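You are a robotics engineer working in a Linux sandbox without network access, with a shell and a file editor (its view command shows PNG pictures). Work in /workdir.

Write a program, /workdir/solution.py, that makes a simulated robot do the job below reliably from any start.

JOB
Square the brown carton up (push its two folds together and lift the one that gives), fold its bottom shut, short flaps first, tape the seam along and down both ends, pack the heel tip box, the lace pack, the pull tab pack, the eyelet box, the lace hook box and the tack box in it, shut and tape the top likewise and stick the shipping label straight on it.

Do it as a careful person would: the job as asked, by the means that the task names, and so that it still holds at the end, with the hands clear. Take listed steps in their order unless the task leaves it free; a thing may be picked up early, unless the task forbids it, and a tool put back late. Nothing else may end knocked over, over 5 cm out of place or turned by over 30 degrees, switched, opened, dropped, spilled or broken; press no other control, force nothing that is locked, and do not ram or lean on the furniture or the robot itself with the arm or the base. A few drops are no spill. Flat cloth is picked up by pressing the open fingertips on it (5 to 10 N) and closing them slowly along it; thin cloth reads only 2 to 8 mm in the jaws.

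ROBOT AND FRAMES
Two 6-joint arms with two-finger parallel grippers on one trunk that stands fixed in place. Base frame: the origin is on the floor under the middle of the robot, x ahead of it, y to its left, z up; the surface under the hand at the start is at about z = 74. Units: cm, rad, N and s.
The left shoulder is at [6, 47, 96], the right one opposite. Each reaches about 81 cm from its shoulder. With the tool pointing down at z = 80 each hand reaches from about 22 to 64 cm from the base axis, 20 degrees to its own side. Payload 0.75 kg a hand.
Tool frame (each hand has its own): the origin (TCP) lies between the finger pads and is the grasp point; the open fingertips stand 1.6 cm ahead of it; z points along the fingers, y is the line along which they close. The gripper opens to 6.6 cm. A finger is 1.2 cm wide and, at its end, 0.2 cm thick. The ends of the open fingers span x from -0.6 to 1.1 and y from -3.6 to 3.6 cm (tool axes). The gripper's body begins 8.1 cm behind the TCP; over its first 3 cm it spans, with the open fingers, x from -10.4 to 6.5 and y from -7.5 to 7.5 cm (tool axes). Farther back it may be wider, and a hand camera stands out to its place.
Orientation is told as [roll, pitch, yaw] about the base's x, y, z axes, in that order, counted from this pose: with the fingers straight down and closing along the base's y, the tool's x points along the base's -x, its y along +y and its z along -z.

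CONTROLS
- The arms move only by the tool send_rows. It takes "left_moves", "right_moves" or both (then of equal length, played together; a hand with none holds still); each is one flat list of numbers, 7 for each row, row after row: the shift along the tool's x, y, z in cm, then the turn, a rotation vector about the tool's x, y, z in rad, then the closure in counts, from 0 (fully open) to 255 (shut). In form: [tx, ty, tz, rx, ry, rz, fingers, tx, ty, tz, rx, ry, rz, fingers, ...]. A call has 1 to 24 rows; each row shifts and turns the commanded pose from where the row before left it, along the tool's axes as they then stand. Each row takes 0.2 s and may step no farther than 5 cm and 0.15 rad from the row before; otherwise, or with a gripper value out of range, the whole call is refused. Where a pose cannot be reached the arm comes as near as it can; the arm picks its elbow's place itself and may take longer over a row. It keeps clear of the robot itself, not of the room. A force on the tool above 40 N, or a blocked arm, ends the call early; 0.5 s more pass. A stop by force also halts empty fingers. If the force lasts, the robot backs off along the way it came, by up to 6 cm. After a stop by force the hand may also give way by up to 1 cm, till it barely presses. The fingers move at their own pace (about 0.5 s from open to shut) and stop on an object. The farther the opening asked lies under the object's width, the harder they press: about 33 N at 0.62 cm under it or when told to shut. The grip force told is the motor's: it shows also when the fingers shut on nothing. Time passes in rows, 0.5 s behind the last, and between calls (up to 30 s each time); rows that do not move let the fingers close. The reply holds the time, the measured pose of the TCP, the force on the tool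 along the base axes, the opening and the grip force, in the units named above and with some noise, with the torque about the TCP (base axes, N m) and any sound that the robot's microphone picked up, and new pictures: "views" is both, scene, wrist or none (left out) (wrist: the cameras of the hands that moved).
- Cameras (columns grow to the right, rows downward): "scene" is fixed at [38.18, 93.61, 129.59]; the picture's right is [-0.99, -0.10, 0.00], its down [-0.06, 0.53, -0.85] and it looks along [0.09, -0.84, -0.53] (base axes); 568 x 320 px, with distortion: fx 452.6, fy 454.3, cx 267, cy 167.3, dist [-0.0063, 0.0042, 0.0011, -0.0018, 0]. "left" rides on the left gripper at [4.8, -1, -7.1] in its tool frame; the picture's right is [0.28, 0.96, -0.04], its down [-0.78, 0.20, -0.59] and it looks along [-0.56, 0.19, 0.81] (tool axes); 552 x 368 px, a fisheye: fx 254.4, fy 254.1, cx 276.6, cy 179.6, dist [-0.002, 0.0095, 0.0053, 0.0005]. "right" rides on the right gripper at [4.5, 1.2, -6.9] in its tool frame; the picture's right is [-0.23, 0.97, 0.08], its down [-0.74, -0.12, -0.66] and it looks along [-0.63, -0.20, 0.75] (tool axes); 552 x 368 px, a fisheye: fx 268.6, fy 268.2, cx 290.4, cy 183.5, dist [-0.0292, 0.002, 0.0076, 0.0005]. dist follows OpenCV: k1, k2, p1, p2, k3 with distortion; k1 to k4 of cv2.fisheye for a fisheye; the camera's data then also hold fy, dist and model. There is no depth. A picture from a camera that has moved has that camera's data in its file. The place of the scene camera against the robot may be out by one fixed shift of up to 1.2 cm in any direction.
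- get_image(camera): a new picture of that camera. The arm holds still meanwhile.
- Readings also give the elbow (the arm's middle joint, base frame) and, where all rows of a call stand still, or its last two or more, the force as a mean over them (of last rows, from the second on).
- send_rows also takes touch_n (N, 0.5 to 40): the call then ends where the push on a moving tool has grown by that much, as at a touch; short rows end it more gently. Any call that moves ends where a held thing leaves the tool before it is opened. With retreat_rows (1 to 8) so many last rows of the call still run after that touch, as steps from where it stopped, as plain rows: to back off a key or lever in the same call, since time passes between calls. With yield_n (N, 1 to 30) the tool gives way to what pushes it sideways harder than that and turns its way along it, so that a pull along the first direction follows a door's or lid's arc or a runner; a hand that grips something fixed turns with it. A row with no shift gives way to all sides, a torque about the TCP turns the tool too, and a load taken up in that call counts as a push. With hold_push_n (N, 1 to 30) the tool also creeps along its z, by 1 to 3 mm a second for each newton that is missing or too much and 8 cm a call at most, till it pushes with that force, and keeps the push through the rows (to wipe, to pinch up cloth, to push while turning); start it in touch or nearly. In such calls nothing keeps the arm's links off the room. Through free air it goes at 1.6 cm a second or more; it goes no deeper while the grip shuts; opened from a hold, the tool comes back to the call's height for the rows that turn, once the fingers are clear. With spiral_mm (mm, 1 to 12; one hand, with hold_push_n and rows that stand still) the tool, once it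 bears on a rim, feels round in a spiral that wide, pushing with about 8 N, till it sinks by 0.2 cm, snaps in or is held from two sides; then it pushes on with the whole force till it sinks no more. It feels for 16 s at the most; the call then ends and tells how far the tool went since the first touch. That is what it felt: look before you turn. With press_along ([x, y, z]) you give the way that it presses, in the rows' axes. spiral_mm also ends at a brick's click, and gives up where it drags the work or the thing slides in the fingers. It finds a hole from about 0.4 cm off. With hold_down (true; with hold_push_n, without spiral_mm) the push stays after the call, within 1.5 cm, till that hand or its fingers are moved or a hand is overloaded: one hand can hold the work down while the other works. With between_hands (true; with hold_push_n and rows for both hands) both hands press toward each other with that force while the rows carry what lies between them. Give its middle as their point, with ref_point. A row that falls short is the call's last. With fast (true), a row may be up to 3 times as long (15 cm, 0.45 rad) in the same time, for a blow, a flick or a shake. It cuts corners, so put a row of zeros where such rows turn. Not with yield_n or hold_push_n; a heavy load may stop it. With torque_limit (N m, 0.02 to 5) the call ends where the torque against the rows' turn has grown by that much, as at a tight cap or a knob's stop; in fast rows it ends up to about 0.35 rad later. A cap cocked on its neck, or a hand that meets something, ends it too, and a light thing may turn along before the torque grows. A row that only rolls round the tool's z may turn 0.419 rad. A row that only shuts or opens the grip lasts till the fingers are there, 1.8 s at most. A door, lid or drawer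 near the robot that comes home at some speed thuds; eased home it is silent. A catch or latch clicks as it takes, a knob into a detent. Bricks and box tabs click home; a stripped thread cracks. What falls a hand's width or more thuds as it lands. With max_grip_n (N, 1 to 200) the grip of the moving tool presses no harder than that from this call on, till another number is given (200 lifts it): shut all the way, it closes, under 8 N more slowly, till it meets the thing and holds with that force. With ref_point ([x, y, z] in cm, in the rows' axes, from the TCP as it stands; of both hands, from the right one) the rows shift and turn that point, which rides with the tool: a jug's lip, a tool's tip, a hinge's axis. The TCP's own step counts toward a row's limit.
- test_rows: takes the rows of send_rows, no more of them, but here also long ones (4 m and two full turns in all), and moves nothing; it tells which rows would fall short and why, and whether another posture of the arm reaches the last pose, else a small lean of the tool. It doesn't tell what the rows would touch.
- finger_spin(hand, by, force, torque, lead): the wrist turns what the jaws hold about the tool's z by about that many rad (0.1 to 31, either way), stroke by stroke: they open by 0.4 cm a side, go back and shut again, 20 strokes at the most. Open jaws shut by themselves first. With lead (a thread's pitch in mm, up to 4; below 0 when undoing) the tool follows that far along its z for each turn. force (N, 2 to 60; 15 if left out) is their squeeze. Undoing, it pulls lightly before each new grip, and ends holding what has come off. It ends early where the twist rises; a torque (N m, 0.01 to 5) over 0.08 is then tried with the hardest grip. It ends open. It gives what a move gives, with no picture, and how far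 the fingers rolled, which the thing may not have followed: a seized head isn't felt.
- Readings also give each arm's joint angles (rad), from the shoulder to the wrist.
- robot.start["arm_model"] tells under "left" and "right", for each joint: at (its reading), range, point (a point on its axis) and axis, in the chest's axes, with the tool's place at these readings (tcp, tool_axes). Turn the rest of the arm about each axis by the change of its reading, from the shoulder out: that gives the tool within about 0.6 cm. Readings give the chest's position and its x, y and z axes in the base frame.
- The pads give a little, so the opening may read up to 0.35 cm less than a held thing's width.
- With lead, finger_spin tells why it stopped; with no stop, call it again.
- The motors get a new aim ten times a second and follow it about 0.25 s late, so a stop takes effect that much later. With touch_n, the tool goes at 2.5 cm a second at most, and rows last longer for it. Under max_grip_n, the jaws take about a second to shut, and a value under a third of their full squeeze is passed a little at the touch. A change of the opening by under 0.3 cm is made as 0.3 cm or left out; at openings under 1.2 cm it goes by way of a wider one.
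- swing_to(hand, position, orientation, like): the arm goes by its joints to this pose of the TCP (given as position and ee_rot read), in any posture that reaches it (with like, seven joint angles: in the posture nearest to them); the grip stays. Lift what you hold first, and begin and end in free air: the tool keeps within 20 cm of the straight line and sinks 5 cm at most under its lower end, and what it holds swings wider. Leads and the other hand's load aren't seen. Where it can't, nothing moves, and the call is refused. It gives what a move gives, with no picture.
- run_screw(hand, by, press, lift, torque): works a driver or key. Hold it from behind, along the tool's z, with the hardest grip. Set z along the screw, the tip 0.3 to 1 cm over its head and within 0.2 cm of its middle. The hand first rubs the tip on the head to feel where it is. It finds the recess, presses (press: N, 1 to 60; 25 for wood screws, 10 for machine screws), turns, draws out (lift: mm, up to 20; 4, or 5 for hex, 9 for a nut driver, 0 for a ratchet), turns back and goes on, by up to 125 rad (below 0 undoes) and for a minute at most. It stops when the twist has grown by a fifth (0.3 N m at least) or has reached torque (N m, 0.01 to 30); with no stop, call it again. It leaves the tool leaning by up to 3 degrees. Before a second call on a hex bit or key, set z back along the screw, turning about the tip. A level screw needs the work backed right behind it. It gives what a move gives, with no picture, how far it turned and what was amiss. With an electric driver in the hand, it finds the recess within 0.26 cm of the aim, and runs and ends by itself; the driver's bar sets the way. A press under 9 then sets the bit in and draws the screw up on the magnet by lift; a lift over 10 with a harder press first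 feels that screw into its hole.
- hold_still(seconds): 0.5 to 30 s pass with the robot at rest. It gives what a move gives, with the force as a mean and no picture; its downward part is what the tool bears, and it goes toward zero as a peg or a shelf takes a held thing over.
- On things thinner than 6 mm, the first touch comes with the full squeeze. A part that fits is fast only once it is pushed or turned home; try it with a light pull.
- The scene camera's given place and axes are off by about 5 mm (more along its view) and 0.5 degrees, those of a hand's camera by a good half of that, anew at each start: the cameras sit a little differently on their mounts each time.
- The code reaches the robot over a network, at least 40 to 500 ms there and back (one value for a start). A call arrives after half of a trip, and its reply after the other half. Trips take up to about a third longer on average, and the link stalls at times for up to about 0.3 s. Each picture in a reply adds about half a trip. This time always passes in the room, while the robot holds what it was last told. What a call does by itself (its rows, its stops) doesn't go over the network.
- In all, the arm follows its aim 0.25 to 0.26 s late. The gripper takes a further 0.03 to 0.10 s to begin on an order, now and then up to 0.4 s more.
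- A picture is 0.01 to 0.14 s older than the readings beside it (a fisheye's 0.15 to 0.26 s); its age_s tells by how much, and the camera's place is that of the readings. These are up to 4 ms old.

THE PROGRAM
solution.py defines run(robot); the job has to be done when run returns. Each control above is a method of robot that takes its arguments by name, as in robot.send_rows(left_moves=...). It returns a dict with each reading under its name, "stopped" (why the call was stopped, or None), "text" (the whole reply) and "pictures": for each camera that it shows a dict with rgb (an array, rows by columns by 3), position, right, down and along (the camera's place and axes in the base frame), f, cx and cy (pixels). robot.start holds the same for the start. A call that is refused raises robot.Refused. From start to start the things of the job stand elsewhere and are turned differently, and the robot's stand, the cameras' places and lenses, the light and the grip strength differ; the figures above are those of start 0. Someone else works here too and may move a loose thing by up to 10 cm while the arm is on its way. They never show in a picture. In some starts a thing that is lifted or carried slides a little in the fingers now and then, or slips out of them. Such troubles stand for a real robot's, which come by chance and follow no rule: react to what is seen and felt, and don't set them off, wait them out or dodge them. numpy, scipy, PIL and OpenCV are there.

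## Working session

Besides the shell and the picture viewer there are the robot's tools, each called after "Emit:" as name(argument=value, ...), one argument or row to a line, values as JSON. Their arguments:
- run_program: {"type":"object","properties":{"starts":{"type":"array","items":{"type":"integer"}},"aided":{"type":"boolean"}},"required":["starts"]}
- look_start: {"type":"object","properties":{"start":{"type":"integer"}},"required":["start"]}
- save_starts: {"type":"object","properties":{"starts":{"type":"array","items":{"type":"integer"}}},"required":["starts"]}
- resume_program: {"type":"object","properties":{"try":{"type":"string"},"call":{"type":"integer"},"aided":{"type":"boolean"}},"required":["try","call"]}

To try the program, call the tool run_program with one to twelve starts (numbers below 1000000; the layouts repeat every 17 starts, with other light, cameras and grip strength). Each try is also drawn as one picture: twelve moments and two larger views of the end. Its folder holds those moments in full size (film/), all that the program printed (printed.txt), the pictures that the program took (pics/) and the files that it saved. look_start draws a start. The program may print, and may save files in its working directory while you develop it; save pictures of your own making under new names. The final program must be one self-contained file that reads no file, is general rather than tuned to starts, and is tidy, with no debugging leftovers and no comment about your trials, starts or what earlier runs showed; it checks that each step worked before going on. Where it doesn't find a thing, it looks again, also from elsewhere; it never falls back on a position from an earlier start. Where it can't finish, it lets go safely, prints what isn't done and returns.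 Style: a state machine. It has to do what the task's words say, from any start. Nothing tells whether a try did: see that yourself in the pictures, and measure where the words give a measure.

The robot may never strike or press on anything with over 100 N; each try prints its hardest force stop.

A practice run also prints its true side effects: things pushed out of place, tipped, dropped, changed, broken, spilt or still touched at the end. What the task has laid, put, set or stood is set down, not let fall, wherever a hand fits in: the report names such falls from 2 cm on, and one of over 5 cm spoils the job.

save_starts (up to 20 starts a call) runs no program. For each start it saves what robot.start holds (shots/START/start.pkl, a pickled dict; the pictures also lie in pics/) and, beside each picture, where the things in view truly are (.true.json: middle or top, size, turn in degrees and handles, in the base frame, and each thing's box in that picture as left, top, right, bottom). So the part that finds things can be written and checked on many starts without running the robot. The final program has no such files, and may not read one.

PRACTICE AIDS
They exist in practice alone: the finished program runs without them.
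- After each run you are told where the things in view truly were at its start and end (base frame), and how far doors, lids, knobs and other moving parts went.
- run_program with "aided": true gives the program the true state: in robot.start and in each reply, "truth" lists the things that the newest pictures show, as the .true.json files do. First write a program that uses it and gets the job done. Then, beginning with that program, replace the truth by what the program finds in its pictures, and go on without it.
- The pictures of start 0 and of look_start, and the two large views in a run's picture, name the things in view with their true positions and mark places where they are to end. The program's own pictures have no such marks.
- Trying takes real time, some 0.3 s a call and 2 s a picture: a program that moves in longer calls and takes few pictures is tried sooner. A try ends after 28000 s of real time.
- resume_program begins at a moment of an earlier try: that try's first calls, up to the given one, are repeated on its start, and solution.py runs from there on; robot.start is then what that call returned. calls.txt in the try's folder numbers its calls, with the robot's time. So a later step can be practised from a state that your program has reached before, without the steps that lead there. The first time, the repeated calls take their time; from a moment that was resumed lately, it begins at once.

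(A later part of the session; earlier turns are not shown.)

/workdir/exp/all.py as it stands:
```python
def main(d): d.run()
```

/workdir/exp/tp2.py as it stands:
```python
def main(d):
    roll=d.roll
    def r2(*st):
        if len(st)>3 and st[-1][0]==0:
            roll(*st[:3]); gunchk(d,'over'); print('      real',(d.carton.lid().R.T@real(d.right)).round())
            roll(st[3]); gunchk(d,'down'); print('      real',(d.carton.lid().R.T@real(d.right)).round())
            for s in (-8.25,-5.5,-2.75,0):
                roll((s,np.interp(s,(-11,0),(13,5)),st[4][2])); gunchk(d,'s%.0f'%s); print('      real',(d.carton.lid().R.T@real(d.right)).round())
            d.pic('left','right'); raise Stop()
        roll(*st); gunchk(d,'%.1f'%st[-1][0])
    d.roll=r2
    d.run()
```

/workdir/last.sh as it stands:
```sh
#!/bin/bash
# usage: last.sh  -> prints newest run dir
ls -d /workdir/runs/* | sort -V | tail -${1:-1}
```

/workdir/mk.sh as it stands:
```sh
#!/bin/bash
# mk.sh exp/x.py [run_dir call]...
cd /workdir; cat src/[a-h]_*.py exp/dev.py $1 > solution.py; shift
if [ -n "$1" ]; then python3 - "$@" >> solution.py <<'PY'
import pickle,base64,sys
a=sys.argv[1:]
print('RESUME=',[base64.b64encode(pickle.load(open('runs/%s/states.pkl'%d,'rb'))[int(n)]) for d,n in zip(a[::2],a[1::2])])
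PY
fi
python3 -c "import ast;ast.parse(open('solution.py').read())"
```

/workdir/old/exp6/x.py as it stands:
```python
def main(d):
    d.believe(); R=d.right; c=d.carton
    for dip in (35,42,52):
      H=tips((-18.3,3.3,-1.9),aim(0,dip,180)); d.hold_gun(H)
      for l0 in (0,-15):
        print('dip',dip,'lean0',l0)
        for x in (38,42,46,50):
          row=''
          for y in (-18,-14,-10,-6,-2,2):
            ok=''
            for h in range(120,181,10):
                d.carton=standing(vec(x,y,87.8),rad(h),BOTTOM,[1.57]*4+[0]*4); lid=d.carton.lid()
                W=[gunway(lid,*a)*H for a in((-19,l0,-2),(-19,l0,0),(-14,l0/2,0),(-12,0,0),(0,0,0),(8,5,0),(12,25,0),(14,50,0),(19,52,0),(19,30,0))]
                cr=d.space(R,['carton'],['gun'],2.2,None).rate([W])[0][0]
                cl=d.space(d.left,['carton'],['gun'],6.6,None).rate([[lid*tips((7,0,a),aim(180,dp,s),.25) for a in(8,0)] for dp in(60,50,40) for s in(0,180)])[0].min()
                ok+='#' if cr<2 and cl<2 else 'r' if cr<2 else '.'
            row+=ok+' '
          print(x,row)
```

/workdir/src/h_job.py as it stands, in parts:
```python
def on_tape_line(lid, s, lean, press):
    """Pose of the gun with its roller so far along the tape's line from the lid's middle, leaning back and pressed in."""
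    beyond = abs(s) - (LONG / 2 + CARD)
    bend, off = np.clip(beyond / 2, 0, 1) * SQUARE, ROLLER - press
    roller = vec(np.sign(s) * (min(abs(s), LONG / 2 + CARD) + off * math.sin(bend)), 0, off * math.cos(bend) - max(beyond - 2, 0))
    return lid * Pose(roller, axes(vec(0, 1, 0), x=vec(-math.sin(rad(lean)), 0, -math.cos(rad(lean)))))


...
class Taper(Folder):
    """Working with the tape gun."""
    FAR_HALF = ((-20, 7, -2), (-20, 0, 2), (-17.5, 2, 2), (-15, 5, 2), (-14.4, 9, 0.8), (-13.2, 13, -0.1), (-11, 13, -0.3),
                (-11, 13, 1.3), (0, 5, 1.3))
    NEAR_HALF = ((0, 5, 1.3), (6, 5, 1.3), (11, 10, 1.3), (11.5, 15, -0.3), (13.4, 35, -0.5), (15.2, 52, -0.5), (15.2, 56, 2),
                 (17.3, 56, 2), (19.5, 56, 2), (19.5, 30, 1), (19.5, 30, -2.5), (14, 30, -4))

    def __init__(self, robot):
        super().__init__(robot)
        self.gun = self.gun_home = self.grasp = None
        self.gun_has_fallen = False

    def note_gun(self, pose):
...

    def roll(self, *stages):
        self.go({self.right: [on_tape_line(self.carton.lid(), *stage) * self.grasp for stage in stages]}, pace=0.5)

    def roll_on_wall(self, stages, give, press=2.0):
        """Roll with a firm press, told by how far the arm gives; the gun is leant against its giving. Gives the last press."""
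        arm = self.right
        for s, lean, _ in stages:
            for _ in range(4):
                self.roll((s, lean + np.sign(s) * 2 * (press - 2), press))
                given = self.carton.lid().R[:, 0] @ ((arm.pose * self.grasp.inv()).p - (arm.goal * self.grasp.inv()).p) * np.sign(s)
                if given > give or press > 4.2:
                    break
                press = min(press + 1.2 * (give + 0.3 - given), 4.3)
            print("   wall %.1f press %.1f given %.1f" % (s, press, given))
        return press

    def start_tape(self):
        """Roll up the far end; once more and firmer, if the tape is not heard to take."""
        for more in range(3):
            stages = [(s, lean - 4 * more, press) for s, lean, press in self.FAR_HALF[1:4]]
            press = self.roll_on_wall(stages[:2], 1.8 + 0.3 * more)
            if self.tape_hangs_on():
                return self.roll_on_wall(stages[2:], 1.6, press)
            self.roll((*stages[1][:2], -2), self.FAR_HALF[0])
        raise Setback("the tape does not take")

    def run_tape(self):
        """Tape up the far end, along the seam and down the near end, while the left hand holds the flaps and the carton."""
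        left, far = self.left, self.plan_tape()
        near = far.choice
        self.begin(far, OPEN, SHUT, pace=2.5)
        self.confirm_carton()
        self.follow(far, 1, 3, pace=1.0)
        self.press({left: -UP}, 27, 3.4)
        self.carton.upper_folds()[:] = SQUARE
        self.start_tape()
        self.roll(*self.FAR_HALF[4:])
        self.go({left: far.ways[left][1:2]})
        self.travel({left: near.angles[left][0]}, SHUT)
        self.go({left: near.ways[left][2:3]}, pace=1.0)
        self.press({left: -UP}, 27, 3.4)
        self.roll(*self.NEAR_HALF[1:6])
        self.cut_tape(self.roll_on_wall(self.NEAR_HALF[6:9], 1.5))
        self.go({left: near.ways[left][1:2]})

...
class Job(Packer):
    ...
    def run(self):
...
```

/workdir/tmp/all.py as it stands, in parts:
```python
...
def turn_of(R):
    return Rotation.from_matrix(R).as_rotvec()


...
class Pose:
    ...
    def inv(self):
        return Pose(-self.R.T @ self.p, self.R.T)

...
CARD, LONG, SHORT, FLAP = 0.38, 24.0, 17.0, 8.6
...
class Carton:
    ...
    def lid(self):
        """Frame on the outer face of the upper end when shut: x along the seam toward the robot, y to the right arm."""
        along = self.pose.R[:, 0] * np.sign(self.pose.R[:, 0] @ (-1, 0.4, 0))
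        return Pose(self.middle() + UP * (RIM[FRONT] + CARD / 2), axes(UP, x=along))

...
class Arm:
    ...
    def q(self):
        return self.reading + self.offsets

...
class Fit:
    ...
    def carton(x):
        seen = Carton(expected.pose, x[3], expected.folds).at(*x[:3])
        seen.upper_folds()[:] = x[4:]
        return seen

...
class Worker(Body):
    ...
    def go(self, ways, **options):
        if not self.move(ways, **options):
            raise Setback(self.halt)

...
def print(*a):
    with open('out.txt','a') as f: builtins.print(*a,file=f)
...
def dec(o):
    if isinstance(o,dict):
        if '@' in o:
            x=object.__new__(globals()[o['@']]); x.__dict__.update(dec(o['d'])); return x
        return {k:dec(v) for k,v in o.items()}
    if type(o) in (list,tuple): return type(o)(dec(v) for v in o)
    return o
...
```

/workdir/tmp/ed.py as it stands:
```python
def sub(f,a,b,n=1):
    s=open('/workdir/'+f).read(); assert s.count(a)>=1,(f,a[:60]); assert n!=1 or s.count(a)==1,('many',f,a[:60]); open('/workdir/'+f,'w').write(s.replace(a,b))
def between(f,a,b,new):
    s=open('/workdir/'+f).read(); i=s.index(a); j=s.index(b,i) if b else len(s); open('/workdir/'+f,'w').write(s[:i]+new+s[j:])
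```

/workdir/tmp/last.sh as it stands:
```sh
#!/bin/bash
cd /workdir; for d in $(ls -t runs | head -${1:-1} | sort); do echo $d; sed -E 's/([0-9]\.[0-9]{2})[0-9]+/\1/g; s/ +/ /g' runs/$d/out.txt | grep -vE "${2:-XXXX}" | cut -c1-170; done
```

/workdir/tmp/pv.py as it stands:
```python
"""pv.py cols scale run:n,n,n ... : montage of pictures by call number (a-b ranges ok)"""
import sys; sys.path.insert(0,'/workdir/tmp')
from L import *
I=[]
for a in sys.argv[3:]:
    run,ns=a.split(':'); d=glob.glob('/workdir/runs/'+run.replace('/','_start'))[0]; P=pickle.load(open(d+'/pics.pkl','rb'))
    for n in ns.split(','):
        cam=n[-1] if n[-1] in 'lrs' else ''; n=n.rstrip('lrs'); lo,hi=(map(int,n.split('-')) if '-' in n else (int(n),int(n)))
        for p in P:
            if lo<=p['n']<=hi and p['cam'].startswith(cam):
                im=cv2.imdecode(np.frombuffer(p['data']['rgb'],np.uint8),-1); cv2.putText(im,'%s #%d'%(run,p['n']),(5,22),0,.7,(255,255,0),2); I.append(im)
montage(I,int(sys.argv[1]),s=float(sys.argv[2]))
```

Emit:
resume_program(
  try="098_start311",
  call=402,
  aided=true,
)

```text
start 311: the program crashed; ended at 1026 s after 0 calls; force stops 0; side effects: none; picture: runs/099_start311/film.png
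truly, at the start (base frame, cm): brown carton middle [42.7, 4.2, 74.4], turned -98.0 degrees; heel tip box middle [54.4, 40.7, 76.5], turned 25.0 degrees; brown carton inside top [38.3, 4.8, 83.1], turned -98.0 degrees; lace pack middle [43.9, 37.4, 76.0], turned -160.0 degrees; pull tab pack middle [56.5, 33.0, 75.9], turned 22.0 degrees; eyelet box middle [52.6, 47.8, 76.2], turned 138.0 degrees; lace hook box middle [44.2, 30.0, 76.2], turned -51.0 degrees; tack box middle [41.1, 43.5, 76.2], turned -111.0 degrees; shipping label middle [76.8, -35.8, 81.7], turned -56.0 degrees; brown carton front bottom flap middle [33.4, 5.5, 74.4], turned to 0.0 degrees (shut 90.0, open 0.0); brown carton left bottom flap middle [34.3, 9.0, 75.1], turned to 0.0 degrees (shut 90.0, open 0.0); brown carton left wall middle [43.2, 7.7, 75.1], turned to 2.0 degrees (shut 90.0, open 0.0); brown carton back bottom flap middle [31.0, -11.3, 75.4], turned to 0.0 degrees (shut 90.0, open 0.0); brown carton back wall middle [40.3, -12.6, 75.4], turned to 178.0 degrees (shut 90.0, open 0.0); brown carton front top flap middle [52.0, 2.9, 74.4], turned to 0.0 degrees (shut 90.0, open 0.0); brown carton left top flap middle [52.1, 6.4, 75.1], turned to 0.0 degrees (shut 90.0, open 0.0)
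truly, at the end (base frame, cm): brown carton middle [44.0, -0.8, 79.5], turned -31.0 degrees; heel tip box middle [49.1, -9.2, 76.7], turned -29.0 degrees; brown carton inside top [39.5, -8.2, 75.0], turned -31.0 degrees; lace pack middle [44.2, -15.0, 76.2], turned -32.0 degrees; pull tab pack middle [34.8, -1.2, 76.0], turned 148.0 degrees; eyelet box middle [30.2, -7.2, 76.4], turned -29.0 degrees; lace hook box middle [41.6, -4.9, 76.0], turned 147.0 degrees; tack box middle [36.3, -11.0, 76.2], turned -32.0 degrees; shipping label middle [76.8, -35.8, 81.7], turned -56.0 degrees; brown carton back top flap middle [37.3, -13.0, 87.1], turned to 53.1 degrees (shut 90.0, open 0.0); brown carton front top flap middle [42.2, -3.8, 87.1], turned to 52.8 degrees (shut 90.0, open 0.0); brown carton left top flap middle [33.1, -4.2, 84.2], turned to 88.9 degrees (shut 90.0, open 0.0); brown carton back wall middle [35.5, -16.0, 79.5], turned to 92.2 degrees (shut 90.0, open 0.0); brown carton left wall middle [29.3, -2.1, 79.5], turned to 87.8 degrees (shut 90.0, open 0.0); brown carton right top flap middle [46.4, -12.6, 84.2], turned to 88.9 degrees (shut 90.0, open 0.0); brown carton left bottom flap middle [33.1, -4.2, 74.8], turned to 89.7 degrees (shut 90.0, open 0.0)
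truly, parts that move: brown carton front bottom flap turns from 90 (shut) to 0 (open) degrees: 0 at the start, -1.7 to 90.3 on the way, 90 at the end; brown carton left bottom flap turns from 90 (shut) to 0 (open) degrees: 0 at the start, -0.9 to 142 on the way, 89.7 at the end; brown carton left wall turns from 90 (shut) to 0 (open) degrees: 2 at the start, 2 to 131.6 on the way, 87.8 at the end; brown carton back bottom flap turns from 90 (shut) to 0 (open) degrees: 0 at the start, 0 to 90.3 on the way, 90 at the end; brown carton back wall turns from 90 (shut) to 0 (open) degrees: 178 at the start, 48.4 to 178 on the way, 92.2 at the end; brown carton front top flap turns from 90 (shut) to 0 (open) degrees: 0 at the start, -0.4 to 90.3 on the way, 52.8 at the end; brown carton left top flap turns from 90 (shut) to 0 (open) degrees: 0 at the start, 0 to 119.7 on the way, 88.9 at the end; brown carton back top flap turns from 90 (shut) to 0 (open) degrees: 0 at the start, -3.5 to 90.6 on the way, 53.1 at the end
Traceback (most recent call last):
  File "solution.py", line 2497, in run
    print('END #%d t%.0f real%.0f'%(d.robot.n,d.reply.get('t',0),time.time()-d._t)); d.save()
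                                                                                     ~~~~~~^^
  File "solution.py", line 2471, in save
    s.snap()
    ~~~~~~^^
  File "solution.py", line 2442, in snap
    s._states[s.robot.n]=zlib.compress(pickle.dumps(enc(st)))
                                       ~~~~~~~~~~~~^^^^^^^^^
AttributeError: Can't get local object 'main.<locals>.r2'
```

Emit:
resume_program(
  try="098_start315",
  call=446,
  aided=true,
)

```text
start 315: the program crashed; ended at 1101 s after 0 calls; force stops 1, the hardest at 40 N; side effects: none; picture: runs/100_start315/film.png
truly, at the start (base frame, cm): brown carton middle [48.7, 4.2, 75.1], turned -114.0 degrees; heel tip box middle [55.4, 37.1, 77.3], turned 87.0 degrees; brown carton inside top [44.6, 6.0, 83.8], turned -114.0 degrees; lace pack middle [63.2, 42.3, 76.7], turned 118.0 degrees; pull tab pack middle [62.8, 28.6, 76.6], turned 56.0 degrees; eyelet box middle [54.2, 25.3, 77.0], turned 92.0 degrees; lace hook box middle [48.9, 31.9, 77.0], turned 143.0 degrees; tack box middle [69.3, 35.2, 76.9], turned -46.0 degrees; shipping label middle [63.6, -45.3, 82.4], turned -127.0 degrees; brown carton back bottom flap middle [33.1, -7.4, 76.1], turned to 0.0 degrees (shut 90.0, open 0.0); brown carton right bottom flap middle [32.0, -10.8, 75.4], turned to -0.0 degrees (shut 90.0, open 0.0); brown carton back wall middle [41.6, -11.3, 76.1], turned to 178.0 degrees (shut 90.0, open 0.0); brown carton front bottom flap middle [40.1, 8.1, 75.1], turned to 0.0 degrees (shut 90.0, open 0.0); brown carton left bottom flap middle [41.9, 11.1, 75.8], turned to 0.0 degrees (shut 90.0, open 0.0); brown carton left wall middle [50.1, 7.4, 75.8], turned to 2.0 degrees (shut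 90.0, open 0.0); brown carton back top flap middle [50.2, -15.2, 76.1], turned to 0.0 degrees (shut 90.0, open 0.0)
truly, at the end (base frame, cm): brown carton middle [43.6, -0.8, 80.1], turned -29.0 degrees; heel tip box middle [48.5, -7.7, 77.5], turned 152.0 degrees; brown carton inside top [39.5, -8.4, 75.7], turned -29.0 degrees; lace pack middle [44.6, -15.2, 76.9], turned 149.0 degrees; pull tab pack middle [34.5, -0.6, 76.7], turned 154.0 degrees; eyelet box middle [30.8, -6.9, 77.2], turned 155.0 degrees; lace hook box middle [41.2, -4.3, 76.8], turned -27.0 degrees; tack box middle [37.4, -9.8, 76.9], turned -36.0 degrees; shipping label middle [63.6, -45.3, 82.4], turned -127.0 degrees; brown carton back top flap middle [37.4, -13.2, 87.8], turned to 53.0 degrees (shut 90.0, open 0.0); brown carton front top flap middle [42.0, -3.8, 87.8], turned to 52.7 degrees (shut 90.0, open 0.0); brown carton left top flap middle [32.8, -4.7, 84.9], turned to 88.7 degrees (shut 90.0, open 0.0); brown carton back wall middle [35.7, -16.3, 80.1], turned to 91.6 degrees (shut 90.0, open 0.0); brown carton left wall middle [28.9, -2.7, 80.1], turned to 88.4 degrees (shut 90.0, open 0.0); brown carton right top flap middle [46.5, -12.4, 84.9], turned to 88.7 degrees (shut 90.0, open 0.0); brown carton left bottom flap middle [32.8, -4.7, 75.5], turned to 89.7 degrees (shut 90.0, open 0.0)
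truly, parts that move: brown carton back bottom flap turns from 90 (shut) to 0 (open) degrees: 0 at the start, 0 to 90.3 on the way, 90 at the end; brown carton right bottom flap turns from 90 (shut) to 0 (open) degrees: -0 at the start, -0.6 to 142.3 on the way, 89.7 at the end; brown carton back wall turns from 90 (shut) to 0 (open) degrees: 178 at the start, 47.8 to 178 on the way, 91.6 at the end; brown carton front bottom flap turns from 90 (shut) to 0 (open) degrees: 0 at the start, -0.5 to 90.3 on the way, 90 at the end; brown carton left bottom flap turns from 90 (shut) to 0 (open) degrees: 0 at the start, -0.6 to 142.1 on the way, 89.7 at the end; brown carton left wall turns from 90 (shut) to 0 (open) degrees: 2 at the start, 2 to 132.2 on the way, 88.4 at the end; brown carton back top flap turns from 90 (shut) to 0 (open) degrees: 0 at the start, -1.4 to 90.3 on the way, 53 at the end; brown carton left top flap turns from 90 (shut) to 0 (open) degrees: 0 at the start, -0.1 to 120.6 on the way, 88.7 at the end
Traceback (most recent call last):
  File "solution.py", line 2497, in run
    print('END #%d t%.0f real%.0f'%(d.robot.n,d.reply.get('t',0),time.time()-d._t)); d.save()
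                                                                                     ~~~~~~^^
  File "solution.py", line 2471, in save
    s.snap()
    ~~~~~~^^
  File "solution.py", line 2442, in snap
    s._states[s.robot.n]=zlib.compress(pickle.dumps(enc(st)))
                                       ~~~~~~~~~~~~^^^^^^^^^
AttributeError: Can't get local object 'main.<locals>.r2'
```

```bash
cd /workdir && tmp/last.sh 2 | grep -E "roller|real|TXT|wall|FAIL|!!" | sed 's/ \[[ 0-9]*\] L e.*//' | cut -c1-200
```

```text
FAIL AttributeError("Can't get local object 'main.<locals>.r2'") [('main', 2516), ('run', 2351), ('enter', 2412), ('snap', 2442)]
END #402 t1026 real0
FAIL AttributeError("Can't get local object 'main.<locals>.r2'") [('main', 2516), ('run', 2351), ('enter', 2412), ('snap', 2442)]
END #446 t1101 real0
```

```bash
cd /workdir && sed -i 's/    d.roll=r2/    Dev.roll=staticmethod(r2)/' exp/tp2.py && ./mk.sh exp/tp2.py 098_start311 402 098_start315 446
```

```text
(no output)
```

Emit:
resume_program(
  try="098_start311",
  call=402,
  aided=true,
)

```text
start 311: the program ran to its end; ended at 1101 s after 50 calls; force stops 0; side effects: order carton back top is still touched; order carton front top is still touched; order gun is still touched; picture: runs/101_start311/film.png
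truly, at the start (base frame, cm): brown carton middle [42.7, 4.2, 74.4], turned -98.0 degrees; heel tip box middle [54.4, 40.7, 76.5], turned 25.0 degrees; brown carton inside top [38.3, 4.8, 83.1], turned -98.0 degrees; lace pack middle [43.9, 37.4, 76.0], turned -160.0 degrees; pull tab pack middle [56.5, 33.0, 75.9], turned 22.0 degrees; eyelet box middle [52.6, 47.8, 76.2], turned 138.0 degrees; lace hook box middle [44.2, 30.0, 76.2], turned -51.0 degrees; tack box middle [41.1, 43.5, 76.2], turned -111.0 degrees; shipping label middle [76.8, -35.8, 81.7], turned -56.0 degrees; brown carton front bottom flap middle [33.4, 5.5, 74.4], turned to 0.0 degrees (shut 90.0, open 0.0); brown carton left bottom flap middle [34.3, 9.0, 75.1], turned to 0.0 degrees (shut 90.0, open 0.0); brown carton left wall middle [43.2, 7.7, 75.1], turned to 2.0 degrees (shut 90.0, open 0.0); brown carton back bottom flap middle [31.0, -11.3, 75.4], turned to 0.0 degrees (shut 90.0, open 0.0); brown carton back wall middle [40.3, -12.6, 75.4], turned to 178.0 degrees (shut 90.0, open 0.0); brown carton front top flap middle [52.0, 2.9, 74.4], turned to 0.0 degrees (shut 90.0, open 0.0); brown carton left top flap middle [52.1, 6.4, 75.1], turned to 0.0 degrees (shut 90.0, open 0.0)
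truly, at the end (base frame, cm): brown carton middle [44.1, -1.0, 79.5], turned -31.0 degrees; shipping label middle [76.8, -35.8, 81.7], turned -56.0 degrees; brown carton left top flap middle [33.2, -4.4, 84.1], turned to 90.0 degrees (shut 90.0, open 0.0); red tape gun middle [43.5, -10.7, 100.5], turned -42.0 degrees; brown carton left wall middle [29.4, -2.3, 79.5], turned to 87.9 degrees (shut 90.0, open 0.0); brown carton back top flap middle [37.9, -12.4, 84.5], turned to 90.3 degrees (shut 90.0, open 0.0); brown carton front top flap middle [41.8, -4.7, 84.5], turned to 90.3 degrees (shut 90.0, open 0.0); brown carton back wall middle [35.6, -16.1, 79.5], turned to 92.1 degrees (shut 90.0, open 0.0); brown carton right top flap middle [46.5, -12.7, 84.1], turned to 90.0 degrees (shut 90.0, open 0.0); brown carton right wall middle [50.3, -14.9, 79.5], turned to 87.9 degrees (shut 90.0, open 0.0)
truly, parts that move: brown carton front bottom flap turns from 90 (shut) to 0 (open) degrees: 0 at the start, 0 to 0 on the way, 0 at the end; brown carton left bottom flap turns from 90 (shut) to 0 (open) degrees: 0 at the start, 0 to 0 on the way, 0 at the end; brown carton left wall turns from 90 (shut) to 0 (open) degrees: 2 at the start, 2 to 87.9 on the way, 87.9 at the end; brown carton back bottom flap turns from 90 (shut) to 0 (open) degrees: 0 at the start, 0 to 90 on the way, 90 at the end; brown carton back wall turns from 90 (shut) to 0 (open) degrees: 178 at the start, 92.1 to 178 on the way, 92.1 at the end; brown carton front top flap turns from 90 (shut) to 0 (open) degrees: 0 at the start, 0 to 90.3 on the way, 90.3 at the end; brown carton left top flap turns from 90 (shut) to 0 (open) degrees: 0 at the start, 0 to 90 on the way, 90 at the end; brown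 carton back top flap turns from 90 (shut) to 0 (open) degrees: 53.1 at the start, 53.1 to 90.3 on the way, 90.3 at the end
```

Emit:
resume_program(
  try="098_start315",
  call=446,
  aided=true,
)

```text
start 315: the program ran to its end; ended at 1176 s after 52 calls; force stops 0; side effects: order carton back top is still touched; order carton front top is still touched; order gun is still touched; picture: runs/102_start315/film.png
truly, at the start (base frame, cm): brown carton middle [48.7, 4.2, 75.1], turned -114.0 degrees; heel tip box middle [55.4, 37.1, 77.3], turned 87.0 degrees; brown carton inside top [44.6, 6.0, 83.8], turned -114.0 degrees; lace pack middle [63.2, 42.3, 76.7], turned 118.0 degrees; pull tab pack middle [62.8, 28.6, 76.6], turned 56.0 degrees; eyelet box middle [54.2, 25.3, 77.0], turned 92.0 degrees; lace hook box middle [48.9, 31.9, 77.0], turned 143.0 degrees; tack box middle [69.3, 35.2, 76.9], turned -46.0 degrees; shipping label middle [63.6, -45.3, 82.4], turned -127.0 degrees; brown carton back bottom flap middle [33.1, -7.4, 76.1], turned to 0.0 degrees (shut 90.0, open 0.0); brown carton right bottom flap middle [32.0, -10.8, 75.4], turned to -0.0 degrees (shut 90.0, open 0.0); brown carton back wall middle [41.6, -11.3, 76.1], turned to 178.0 degrees (shut 90.0, open 0.0); brown carton front bottom flap middle [40.1, 8.1, 75.1], turned to 0.0 degrees (shut 90.0, open 0.0); brown carton left bottom flap middle [41.9, 11.1, 75.8], turned to 0.0 degrees (shut 90.0, open 0.0); brown carton left wall middle [50.1, 7.4, 75.8], turned to 2.0 degrees (shut 90.0, open 0.0); brown carton back top flap middle [50.2, -15.2, 76.1], turned to 0.0 degrees (shut 90.0, open 0.0)
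truly, at the end (base frame, cm): brown carton middle [43.7, -0.9, 80.1], turned -29.0 degrees; brown carton inside top [39.5, -8.5, 75.7], turned -29.0 degrees; lace hook box middle [41.3, -4.4, 76.8], turned -27.0 degrees; shipping label middle [63.6, -45.3, 82.4], turned -127.0 degrees; brown carton left top flap middle [32.9, -4.8, 84.8], turned to 90.0 degrees (shut 90.0, open 0.0); red tape gun middle [43.7, -10.4, 101.2], turned -28.0 degrees; brown carton back top flap middle [37.8, -12.6, 85.2], turned to 90.3 degrees (shut 90.0, open 0.0); brown carton left wall middle [29.0, -2.8, 80.1], turned to 88.5 degrees (shut 90.0, open 0.0); brown carton front top flap middle [41.6, -4.7, 85.2], turned to 90.3 degrees (shut 90.0, open 0.0); brown carton back wall middle [35.8, -16.4, 80.1], turned to 91.5 degrees (shut 90.0, open 0.0); brown carton right top flap middle [46.6, -12.5, 84.8], turned to 90.0 degrees (shut 90.0, open 0.0); brown carton right wall middle [50.4, -14.5, 80.1], turned to 88.5 degrees (shut 90.0, open 0.0)
truly, parts that move: brown carton back bottom flap turns from 90 (shut) to 0 (open) degrees: 0 at the start, 0 to 90 on the way, 90 at the end; brown carton right bottom flap turns from 90 (shut) to 0 (open) degrees: -0 at the start, -0 to 89.7 on the way, 89.7 at the end; brown carton back wall turns from 90 (shut) to 0 (open) degrees: 178 at the start, 91.5 to 178 on the way, 91.5 at the end; brown carton front bottom flap turns from 90 (shut) to 0 (open) degrees: 0 at the start, 0 to 90 on the way, 90 at the end; brown carton left bottom flap turns from 90 (shut) to 0 (open) degrees: 0 at the start, 0 to 0 on the way, 0 at the end; brown carton left wall turns from 90 (shut) to 0 (open) degrees: 2 at the start, 2 to 88.5 on the way, 88.5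 at the end; brown carton back top flap turns from 90 (shut) to 0 (open) degrees: 0 at the start, 0 to 90.3 on the way, 90.3 at the end; brown carton front top flap turns from 90 (shut) to 0 (open) degrees: 52.7 at the start, 52.7 to 90.3 on the way, 90.3 at the end
```

```bash
cd /workdir && tmp/last.sh 2 | grep -E "roller|real|TXT|wall|FAIL|!!" | sed 's/ \[[ 0-9]*\] L e.*//' | cut -c1-200
```

```text
== tape #402 t1026 real0 cpu0
 TXT 429 heard: rip
#430 -20.0 roller goal[-11.6 0. -5.6] e[-1.3 0.3 -0.2] F[ 3. 7. -3.] w2.19 gun[-0.5 -0.1 0.4][-0.3 -0.1 0.3] box[-0.1 0.1 -0.1] r[ 0. 0. -0.] [90 90 90 90 90 90 90 90] L 
#432 -20.0 roller goal[-10.6 0. -5.6] e[-1.7 0.4 -0.3] F[ 7. 16. -5.] w2.21 gun[-0.6 -0.1 0.3][-0.2 0. 0.2] box[-0.1 0.1 -0.1] r[ 0. 0. -0.]
#434 -20.0 roller goal[-10.1 0. -5.6] e[-2. 0.3 -0.2] F[ 3. 9. -6.] w2.21 gun[-0.6 -0.1 0.3][-0. -0. 0.2] box[-0.1 0.1 -0.1] r[ 0. 0. -0.]
 wall -20.0 press 3.4 given 2.0
 TXT 435 heard: snap, rip
#436 -17.5 roller goal[-10.1 0. -3.1] e[-1.9 0.4 -0. ] F[ -9. -7. -11.] w2.21 gun[-0.6 0. 0.3][-0.1 0. 0.1] box[-0.1 0.2 -0.1] r[-0. 0. 0.]
 wall -17.5 press 3.4 given 1.9
 TXT 437 heard: rip
#438 -15.0 roller goal[-10.1 0. -0.6] e[-1.8 0.4 -0.2] F[ -8. -3. -13.] w2.22 gun[-0.7 -0. 0.4][-0.1 -0. 0.2] box[-0.1 0.2 -0.1] r[-0. 0. -0.] [90 90 90 90 90 90 90 90] L
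 wall -15.0 press 3.4 given 1.8
#440 over roller goal[-11. 0. 1.5] e[-0. -0.1 -0.2] F[-10. -22. 1.] w2.19 gun[-0.6 -0. 0.3][-0.4 0. 0.2] box[-0.1 0.2 -0.1] r[-0. 0. 0.]
 real [-3. -6. -4.]
 TXT 441 heard: rip
#442 down roller goal[-11. 0. -0.1] e[-0.3 -0.8 0.9] F[-4. -9. 12.] w2.19 gun[-0.4 0. 0.3][-0.3 -0.2 0.2] box[-0.1 0.2 -0.1] r[-0. 0. 0.]
 real [-2. -7. 6.]
 TXT 443 heard: rip
#444 s-8 roller goal[-8.2 0. -0.1] e[-0.2 -0.4 1. ] F[ -7. -16. 1.] w2.18 gun[-0.5 0.1 0.3][-0.3 -0.2 0.3] box[-0.1 0.2 -0.1] r[-0. 0. 0.]
 real [-1. -1. -3.]
 TXT 445 heard: rip
#446 s-6 roller goal[-5.5 0. -0.1] e[-0.3 -0.5 1. ] F[ -7. -18. 2.] w2.18 gun[-0.5 0.1 0.2][-0.4 -0.2 0.2] box[-0.1 0.2 -0.1] r[-0. 0. 0.]
 real [-2. -3. -1.]
 TXT 447 heard: rip
#448 s-3 roller goal[-2.7 0. -0.1] e[-0.3 -0.5 1. ] F[ -5. -17. 1.] w2.18 gun[-0.4 0.1 0.3][-0.3 -0.2 0.2] box[-0.1 0.2 -0.1] r[-0. 0. 0.]
 real [-0. -2. -2.]
 TXT 449 heard: rip
#450 s0 roller goal[ 0. 0. -0.1] e[-0.2 -0.3 1. ] F[ -5. -18. 4.] w2.18 gun[-0.4 0.1 0.3][-0.4 -0.3 0.2] box[-0.1 0.2 -0.1] r[-0. 0. 0.]
 real [-1. -4. 1.]
END #452 t1100 real115
== tape #446 t1101 real0 cpu0
 TXT 473 heard: rip
#474 -20.0 roller goal[-11.6 0. -5.6] e[-1.1 -0.3 0.3] F[ 8. 13. -7.] w2.17 gun[-0.2 0.1 0.3][-0. -0.1 0.2] box[ 0.3 0.2 -0.2] r[ 0. 0. -0.8] [90 90 90 90 90 89 90 90] L 
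#476 -20.0 roller goal[-10.4 0. -5.6] e[-1.8 -0.1 0.5] F[ 8. 15. -8.] w2.20 gun[-0.2 0.1 0.2][ 0.2 -0.1 0.1] box[ 0.3 0.2 -0.2] r[ 0. 0. -0.8] [90 90 90 90 90 89 90 90] L
 wall -20.0 press 3.1 given 1.8
 TXT 477 heard: rip
#478 -17.5 roller goal[-10.4 0. -3.1] e[-1.6 0.2 0.3] F[ -7. -3. -13.] w2.20 gun[-0.3 0.1 0.3][ 0.2 -0.1 0.2] box[ 0.2 0.2 -0.2] r[-0. -0. -0.7] [90 90 90 90 90 89 90 90]
#480 -17.5 roller goal[-9.9 0. -3.1] e[-2. 0.1 0.5] F[ 1. 8. -12.] w2.20 gun[-0.3 0.1 0.4][ 0.3 -0. 0.1] box[ 0.2 0.2 -0.2] r[-0. -0. -0.7]
 wall -17.5 press 3.7 given 2.0
 TXT 481 heard: rip
#482 -15.0 roller goal[-9.9 0. -0.6] e[-1.2 -0.4 1. ] F[ -3. 1. -12.] w2.20 gun[-0.5 0.2 0.3][0.3 0. 0.1] box[ 0.2 0.2 -0.2] r[-0. -0. -0.7]
#484 -15.0 roller goal[-9.3 0. -0.6] e[-1.9 -0.4 1.2] F[ 3. 8. -9.] w2.20 gun[-0.4 0.1 0.4][ 0.4 -0.1 0.1] box[ 0.2 0.2 -0.2] r[-0. -0. -0.7] [90 90 90 90 90 89 90 90] L 
 wall -15.0 press 4.3 given 1.9
#486 over roller goal[-11. 0. 1.5] e[-0.1 -0.6 0.4] F[-12. -21. 1.] w2.20 gun[-0.3 0.2 0.2][ 0. -0.1 0. ] box[ 0.2 0.2 -0.2] r[-0. -0. -0.7]
 real [-4. -5. -5.]
#488 down roller goal[-11. 0. -0.1] e[-0.4 -0.8 0.9] F[-1. -1. 2.] w2.20 gun[-0.3 0.1 0.2][ 0. -0. 0.] box[ 0.2 0.2 -0.2] r[-0. -0. -0.7]
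 real [ 1. 2. -4.]
#490 s-8 roller goal[-8.2 0. -0.1] e[-0.2 -0.7 1.1] F[ -9. -18. 1.] w2.20 gun[-0.2 0.1 0.2][ 0.1 -0.1 -0. ] box[ 0.2 0.2 -0.2] r[-0. -0. -0.7] [90 90 90 90 90 89 90 90] L
 real [-2. -3. -3.]
#492 s-6 roller goal[-5.5 0. -0.1] e[ 0. -0.5 1. ] F[ -8. -19. 3.] w2.20 gun[-0.2 0.1 0.2][ 0.1 -0.1 0.1] box[ 0.2 0.2 -0.2] r[-0. -0. -0.7]
 real [-2. -4. -1.]
#494 s-3 roller goal[-2.7 0. -0.1] e[-0.1 -0.5 1. ] F[ -8. -19. 2.] w2.20 gun[-0.2 0. 0.2][ 0.1 -0.1 0.1] box[ 0.2 0.2 -0.2] r[ 0. 0. -0.7]
 real [-2. -4. -2.]
 TXT 495 heard: snap, rip
#496 s0 roller goal[ 0. 0. -0.1] e[ 0.1 -0.5 1.1] F[ -7. -17. 2.] w2.20 gun[-0.3 0. 0.2][ 0. -0.1 0.1] box[ 0.2 0.2 -0.2] r[ 0. 0. -0.6]
 real [-1. -2. -2.]
END #498 t1175 real124
```

```bash
cd /workdir/tmp && python3 - <<'E'
from L import *
for r in ('101_start311','102_start315'):
    for p in pickle.load(open('/workdir/runs/%s/pics.pkl'%r,'rb')):
        if 'gunchk' in p['tag']:
            a=dec(p['arms'])['right']; c=dec(p['carton']); g=dec(p['grasp']); Lid=c.lid().inv()
            G=Lid*a.pose*g.inv(); Gg=Lid*a.goal*g.inv()
            print(p['n'],Gg.p.round(1),(G.p-Gg.p).round(1),'rot',np.degrees(turn_of(G.R@Gg.R.T)).round(1),'dq',np.degrees(a.q-a.goal_q).round(1),'q',a.q.round(1))
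E
cd ..; python3 tmp/pv.py 2 1 101/311:451-452 102/315:497-498
```

```text
430 [-11.6   0.   -5.6] [-1.3  0.3 -0.2] rot [0.4 1.8 0.6] dq [-0.3  0.3 -0.4 -1.3 -0.2 -0.8] q [ 0.5  0.4  1.5  0.5  0.8 -0.8]
432 [-10.6   0.   -5.6] [-1.7  0.4 -0.3] rot [0.5 2.5 1. ] dq [-0.5  0.3 -0.5 -1.6 -0.2 -1.5] q [ 0.5  0.4  1.5  0.5  0.8 -0.9]
434 [-10.1   0.   -5.6] [-2.   0.3 -0.2] rot [0.2 2.7 0.9] dq [-0.7  0.2 -0.5 -1.5 -0.5 -1.7] q [ 0.5  0.4  1.5  0.5  0.8 -0.9]
436 [-10.1   0.   -3.1] [-1.9  0.4 -0. ] rot [0.2 2.4 0.8] dq [-0.9  0.1 -0.4 -1.2 -0.2 -1.9] q [ 0.5  0.3  1.4  0.4  0.8 -0.8]
438 [-10.1   0.   -0.6] [-1.8  0.4 -0.2] rot [0.2 2.2 1. ] dq [-0.9  0.1 -0.1 -0.7 -0.3 -2.5] q [ 0.5  0.3  1.4  0.4  0.9 -0.7]
440 [-11.    0.    1.5] [-0.  -0.1 -0.2] rot [-0.1  0.2 -0.1] dq [ 0.1  0.2  0.2 -0.2 -0.5  0.2] q [ 0.6  0.2  1.5  0.1  0.8 -0.5]
442 [-11.    0.   -0.1] [-0.3 -0.8  0.9] rot [-1.4  1.   0.5] dq [ 0.2 -0.3 -0.6 -0.1 -0.7 -0.5] q [ 0.7  0.2  1.5  0.1  0.7 -0.5]
444 [-8.2  0.  -0.1] [-0.2 -0.4  1. ] rot [-1.2  0.5 -0.3] dq [ 0.1 -0.8 -0.3 -0.4 -0.3  0.5] q [ 0.7  0.2  1.5  0.1  0.7 -0.5]
446 [-5.5  0.  -0.1] [-0.3 -0.5  1. ] rot [-1.4  0.5  0.1] dq [-0.2 -0.8 -0.2  0.2 -0.4 -0.4] q [ 0.7  0.2  1.6  0.1  0.7 -0.4]
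448 [-2.7  0.  -0.1] [-0.3 -0.5  1. ] rot [-1.1  0.5 -0.4] dq [ 0.  -0.7 -0.5 -0.6 -0.1  0.7] q [ 0.8  0.2  1.6  0.1  0.7 -0.4]
450 [ 0.   0.  -0.1] [-0.2 -0.3  1. ] rot [-1.3  0.3 -0.4] dq [-0.1 -1.1  0.1 -0.2 -0.3  0.4] q [ 0.8  0.1  1.6  0.1  0.7 -0.3]
474 [-11.6   0.   -5.6] [-1.1 -0.3  0.3] rot [-0.8  0.7  0.5] dq [-0.9  0.6 -1.4  0.6  0.4 -1.6] q [ 0.5  0.4  1.3  0.5  0.9 -0.9]
476 [-10.4   0.   -5.6] [-1.8 -0.1  0.5] rot [-0.9  1.6  0.4] dq [-1.2  0.3 -1.3  0.2  0.1 -2. ] q [ 0.5  0.4  1.3  0.5  0.9 -0.9]
478 [-10.4   0.   -3.1] [-1.6  0.2  0.3] rot [-0.5  1.1  0.5] dq [-1.4  0.4 -1.2  0.4  0.5 -2.1] q [ 0.5  0.4  1.3  0.4  0.9 -0.8]
480 [-9.9  0.  -3.1] [-2.   0.1  0.5] rot [-0.7  1.9  0.5] dq [-1.3  0.2 -1.2 -0.1  0.1 -2.1] q [ 0.5  0.4  1.3  0.4  0.9 -0.8]
482 [-9.9  0.  -0.6] [-1.2 -0.4  1. ] rot [-1.4  0.9  0.4] dq [-1.1 -0.1 -1.3  1.   0.3 -1.8] q [ 0.5  0.4  1.3  0.4  1.  -0.8]
484 [-9.3  0.  -0.6] [-1.9 -0.4  1.2] rot [-1.6  2.   0.5] dq [-1.2 -0.2 -1.5  0.3  0.1 -2.1] q [ 0.5  0.4  1.3  0.4  1.  -0.8]
486 [-11.    0.    1.5] [-0.1 -0.6  0.4] rot [-1.  -0.8  0. ] dq [-0.7  0.4 -1.   1.7  0.1 -1. ] q [ 0.6  0.3  1.4  0.2  0.8 -0.6]
488 [-11.    0.   -0.1] [-0.4 -0.8  0.9] rot [-1.5  0.2  0.5] dq [-0.5  0.  -1.1  1.5 -0.2 -1.6] q [ 0.6  0.3  1.4  0.2  0.8 -0.6]
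490 [-8.2  0.  -0.1] [-0.2 -0.7  1.1] rot [-1.6 -0.5 -0.2] dq [-0.6 -0.3 -1.1  1.6  0.2 -0.7] q [ 0.7  0.2  1.4  0.2  0.8 -0.6]
492 [-5.5  0.  -0.1] [ 0.  -0.5  1. ] rot [-1.3 -0.8 -0.1] dq [-0.7 -0.4 -0.9  1.7  0.5 -0.8] q [ 0.7  0.2  1.5  0.2  0.8 -0.5]
494 [-2.7  0.  -0.1] [-0.1 -0.5  1. ] rot [-1.2 -0.6 -0.1] dq [-0.7 -0.4 -1.   1.5  0.5 -0.8] q [ 0.7  0.2  1.5  0.2  0.8 -0.5]
496 [ 0.   0.  -0.1] [ 0.1 -0.5  1.1] rot [-1.4 -0.6  0.1] dq [-0.6 -0.5 -0.8  1.7  0.4 -1.1] q [ 0.8  0.2  1.5  0.2  0.8 -0.5]
```

View /workdir/tmp/m.png

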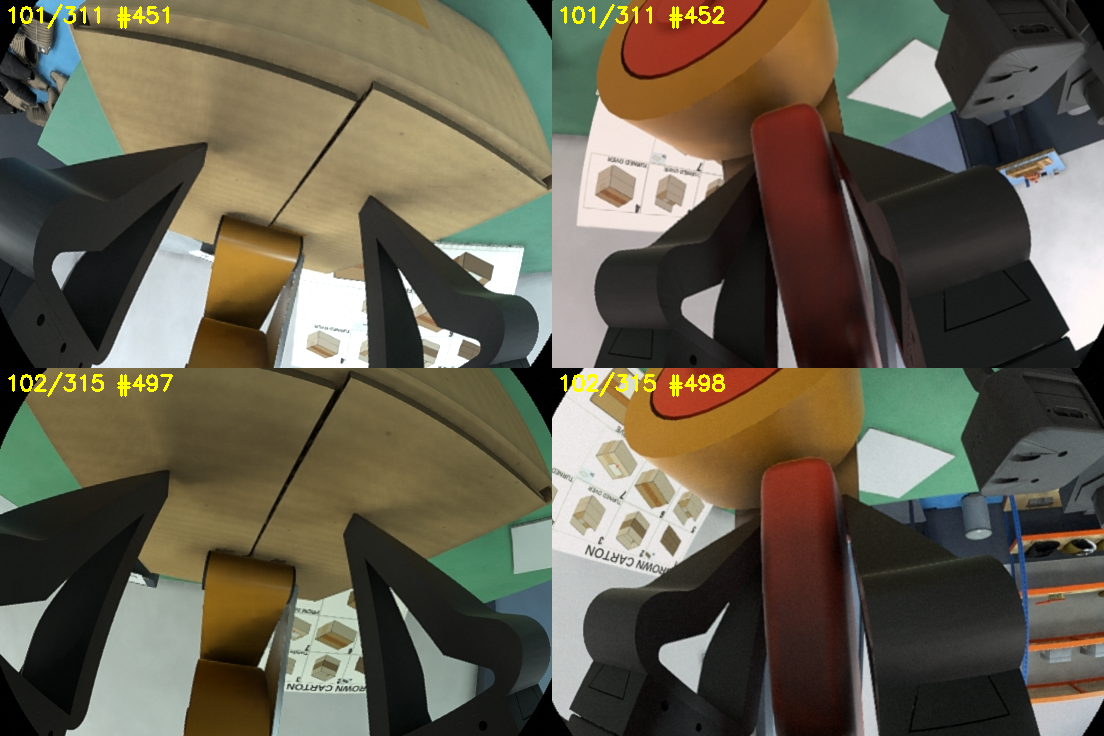

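```bash
cd /workdir && cp -r src old/src14 && cat > tmp/e1.py <<'E'
from ed import *
f='src/h_job.py'
sub(f,'''                (-11, 13, 1.3), (0, 5, 1.3))
    NEAR_HALF = ((0, 5, 1.3), (6, 5, 1.3), (11, 10, 1.3),''','''                (-11, 13, 2), (-8, 11, 2), (0, 5, 2))
    NEAR_HALF = ((0, 5, 2), (6, 5, 2), (11, 10, 2),''')
between(f,'    def roll(self, *stages):','    def start_tape','''    def roll(self, *stages):
        """Pressed down, the arm also gives sideways, which is allowed for."""
        lines = [self.carton.lid() * Pose((0, 0.25 * max(press, 0) * (abs(s) < LONG / 2), 0)) for s, _, press in stages]
        self.go({self.right: [on_tape_line(line, *stage) * self.grasp for line, stage in zip(lines, stages)]}, pace=0.5)

    def roll_firmly(self, stages, give, press=2.0):
        """Roll with a press that is told by how far the arm gives; on a wall the gun is leant against its giving. Gives the last press."""
        arm = self.right
        for s, lean, _ in stages:
            wall = np.sign(s) * (abs(s) > LONG / 2)
            outward = self.carton.lid().R @ (wall, 0, 1 - abs(wall))
            for _ in range(4):
                self.roll((s, lean + wall * 2 * (press - 2), press))
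                given = outward @ ((arm.pose * self.grasp.inv()).p - (arm.goal * self.grasp.inv()).p)
                if given > give or press > 4.2:
                    break
                press = min(press + 1.2 * (give + 0.3 - given), 4.3)
            print("   wall %.1f press %.1f given %.1f" % (s, press, given), (self.carton.lid().inv() * arm.pose * self.grasp.inv()).p.round(1))
        return press

''')
sub(f,'roll_on_wall','roll_firmly',0)
sub(f,'''        self.roll(*self.FAR_HALF[4:])
''','''        self.roll(*self.FAR_HALF[4:7])
        press = self.roll_firmly(self.FAR_HALF[7:], 1.6)
''')
sub(f,'''        self.roll(*self.NEAR_HALF[1:6])
''','''        self.roll_firmly(self.NEAR_HALF[1:3], 1.6, press)
        self.roll(*self.NEAR_HALF[3:6])
''')
E
python3 tmp/e1.py; cat > exp/t1.py <<'E'
def main(d):
    n=[0]
    def until():
        n[0]+=1; return n[0]>1
    d.until=until
    d.run()
E
grep -h "== tape" runs/089_start205/out.txt runs/089_start206/out.txt runs/098_start314/out.txt; ./mk.sh exp/t1.py 098_start311 402 098_start315 446 098_start315 149
```

```text
== tape #153 t352 real437 cpu62
== tape #467 t1046 real1415 cpu189
== tape #155 t375 real483 cpu50
== tape #427 t1025 real1372 cpu148
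== tape #155 t411 real519 cpu64
== tape #465 t1220 real1793 cpu224
```

Emit:
resume_program(
  try="098_start311",
  call=402,
  aided=true,
)

```text
start 311: the program ran to its end; ended at 1179 s after 72 calls; force stops 0; side effects: none; picture: runs/103_start311/film.png
truly, at the start (base frame, cm): brown carton middle [42.7, 4.2, 74.4], turned -98.0 degrees; heel tip box middle [54.4, 40.7, 76.5], turned 25.0 degrees; brown carton inside top [38.3, 4.8, 83.1], turned -98.0 degrees; lace pack middle [43.9, 37.4, 76.0], turned -160.0 degrees; pull tab pack middle [56.5, 33.0, 75.9], turned 22.0 degrees; eyelet box middle [52.6, 47.8, 76.2], turned 138.0 degrees; lace hook box middle [44.2, 30.0, 76.2], turned -51.0 degrees; tack box middle [41.1, 43.5, 76.2], turned -111.0 degrees; shipping label middle [76.8, -35.8, 81.7], turned -56.0 degrees; brown carton front bottom flap middle [33.4, 5.5, 74.4], turned to 0.0 degrees (shut 90.0, open 0.0); brown carton left bottom flap middle [34.3, 9.0, 75.1], turned to 0.0 degrees (shut 90.0, open 0.0); brown carton left wall middle [43.2, 7.7, 75.1], turned to 2.0 degrees (shut 90.0, open 0.0); brown carton back bottom flap middle [31.0, -11.3, 75.4], turned to 0.0 degrees (shut 90.0, open 0.0); brown carton back wall middle [40.3, -12.6, 75.4], turned to 178.0 degrees (shut 90.0, open 0.0); brown carton front top flap middle [52.0, 2.9, 74.4], turned to 0.0 degrees (shut 90.0, open 0.0); brown carton left top flap middle [52.1, 6.4, 75.1], turned to 0.0 degrees (shut 90.0, open 0.0)
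truly, at the end (base frame, cm): brown carton middle [44.4, -1.2, 79.5], turned -31.0 degrees; shipping label middle [76.8, -35.8, 81.7], turned -56.0 degrees; brown carton right top flap middle [46.8, -13.0, 84.1], turned to 90.0 degrees (shut 90.0, open 0.0); brown carton left top flap middle [33.5, -4.6, 84.1], turned to 90.0 degrees (shut 90.0, open 0.0); brown carton right wall middle [50.6, -15.1, 79.5], turned to 87.9 degrees (shut 90.0, open 0.0); brown carton left wall middle [29.7, -2.5, 79.5], turned to 87.9 degrees (shut 90.0, open 0.0); red tape gun middle [53.5, -35.6, 77.1], turned 43.0 degrees; brown carton back top flap middle [38.2, -12.7, 84.5], turned to 90.2 degrees (shut 90.0, open 0.0); brown carton front top flap middle [42.2, -4.9, 84.5], turned to 90.3 degrees (shut 90.0, open 0.0); brown carton back wall middle [35.9, -16.4, 79.5], turned to 92.1 degrees (shut 90.0, open 0.0); label feeder middle [78.9, -34.4, 78.0], turned -56.0 degrees; carton leaflet middle [80.3, 5.5, 87.5], turned -93.0 degrees
truly, parts that move: brown carton front bottom flap turns from 90 (shut) to 0 (open) degrees: 0 at the start, 0 to 0 on the way, 0 at the end; brown carton left bottom flap turns from 90 (shut) to 0 (open) degrees: 0 at the start, 0 to 0 on the way, 0 at the end; brown carton left wall turns from 90 (shut) to 0 (open) degrees: 2 at the start, 2 to 87.9 on the way, 87.9 at the end; brown carton back bottom flap turns from 90 (shut) to 0 (open) degrees: 0 at the start, 0 to 90 on the way, 90 at the end; brown carton back wall turns from 90 (shut) to 0 (open) degrees: 178 at the start, 92.1 to 178 on the way, 92.1 at the end; brown carton front top flap turns from 90 (shut) to 0 (open) degrees: 0 at the start, 0 to 90.3 on the way, 90.3 at the end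; brown carton left top flap turns from 90 (shut) to 0 (open) degrees: 0 at the start, 0 to 90 on the way, 90 at the end; brown carton back top flap turns from 90 (shut) to 0 (open) degrees: 53.1 at the start, 53.1 to 90.3 on the way, 90.2 at the end
```

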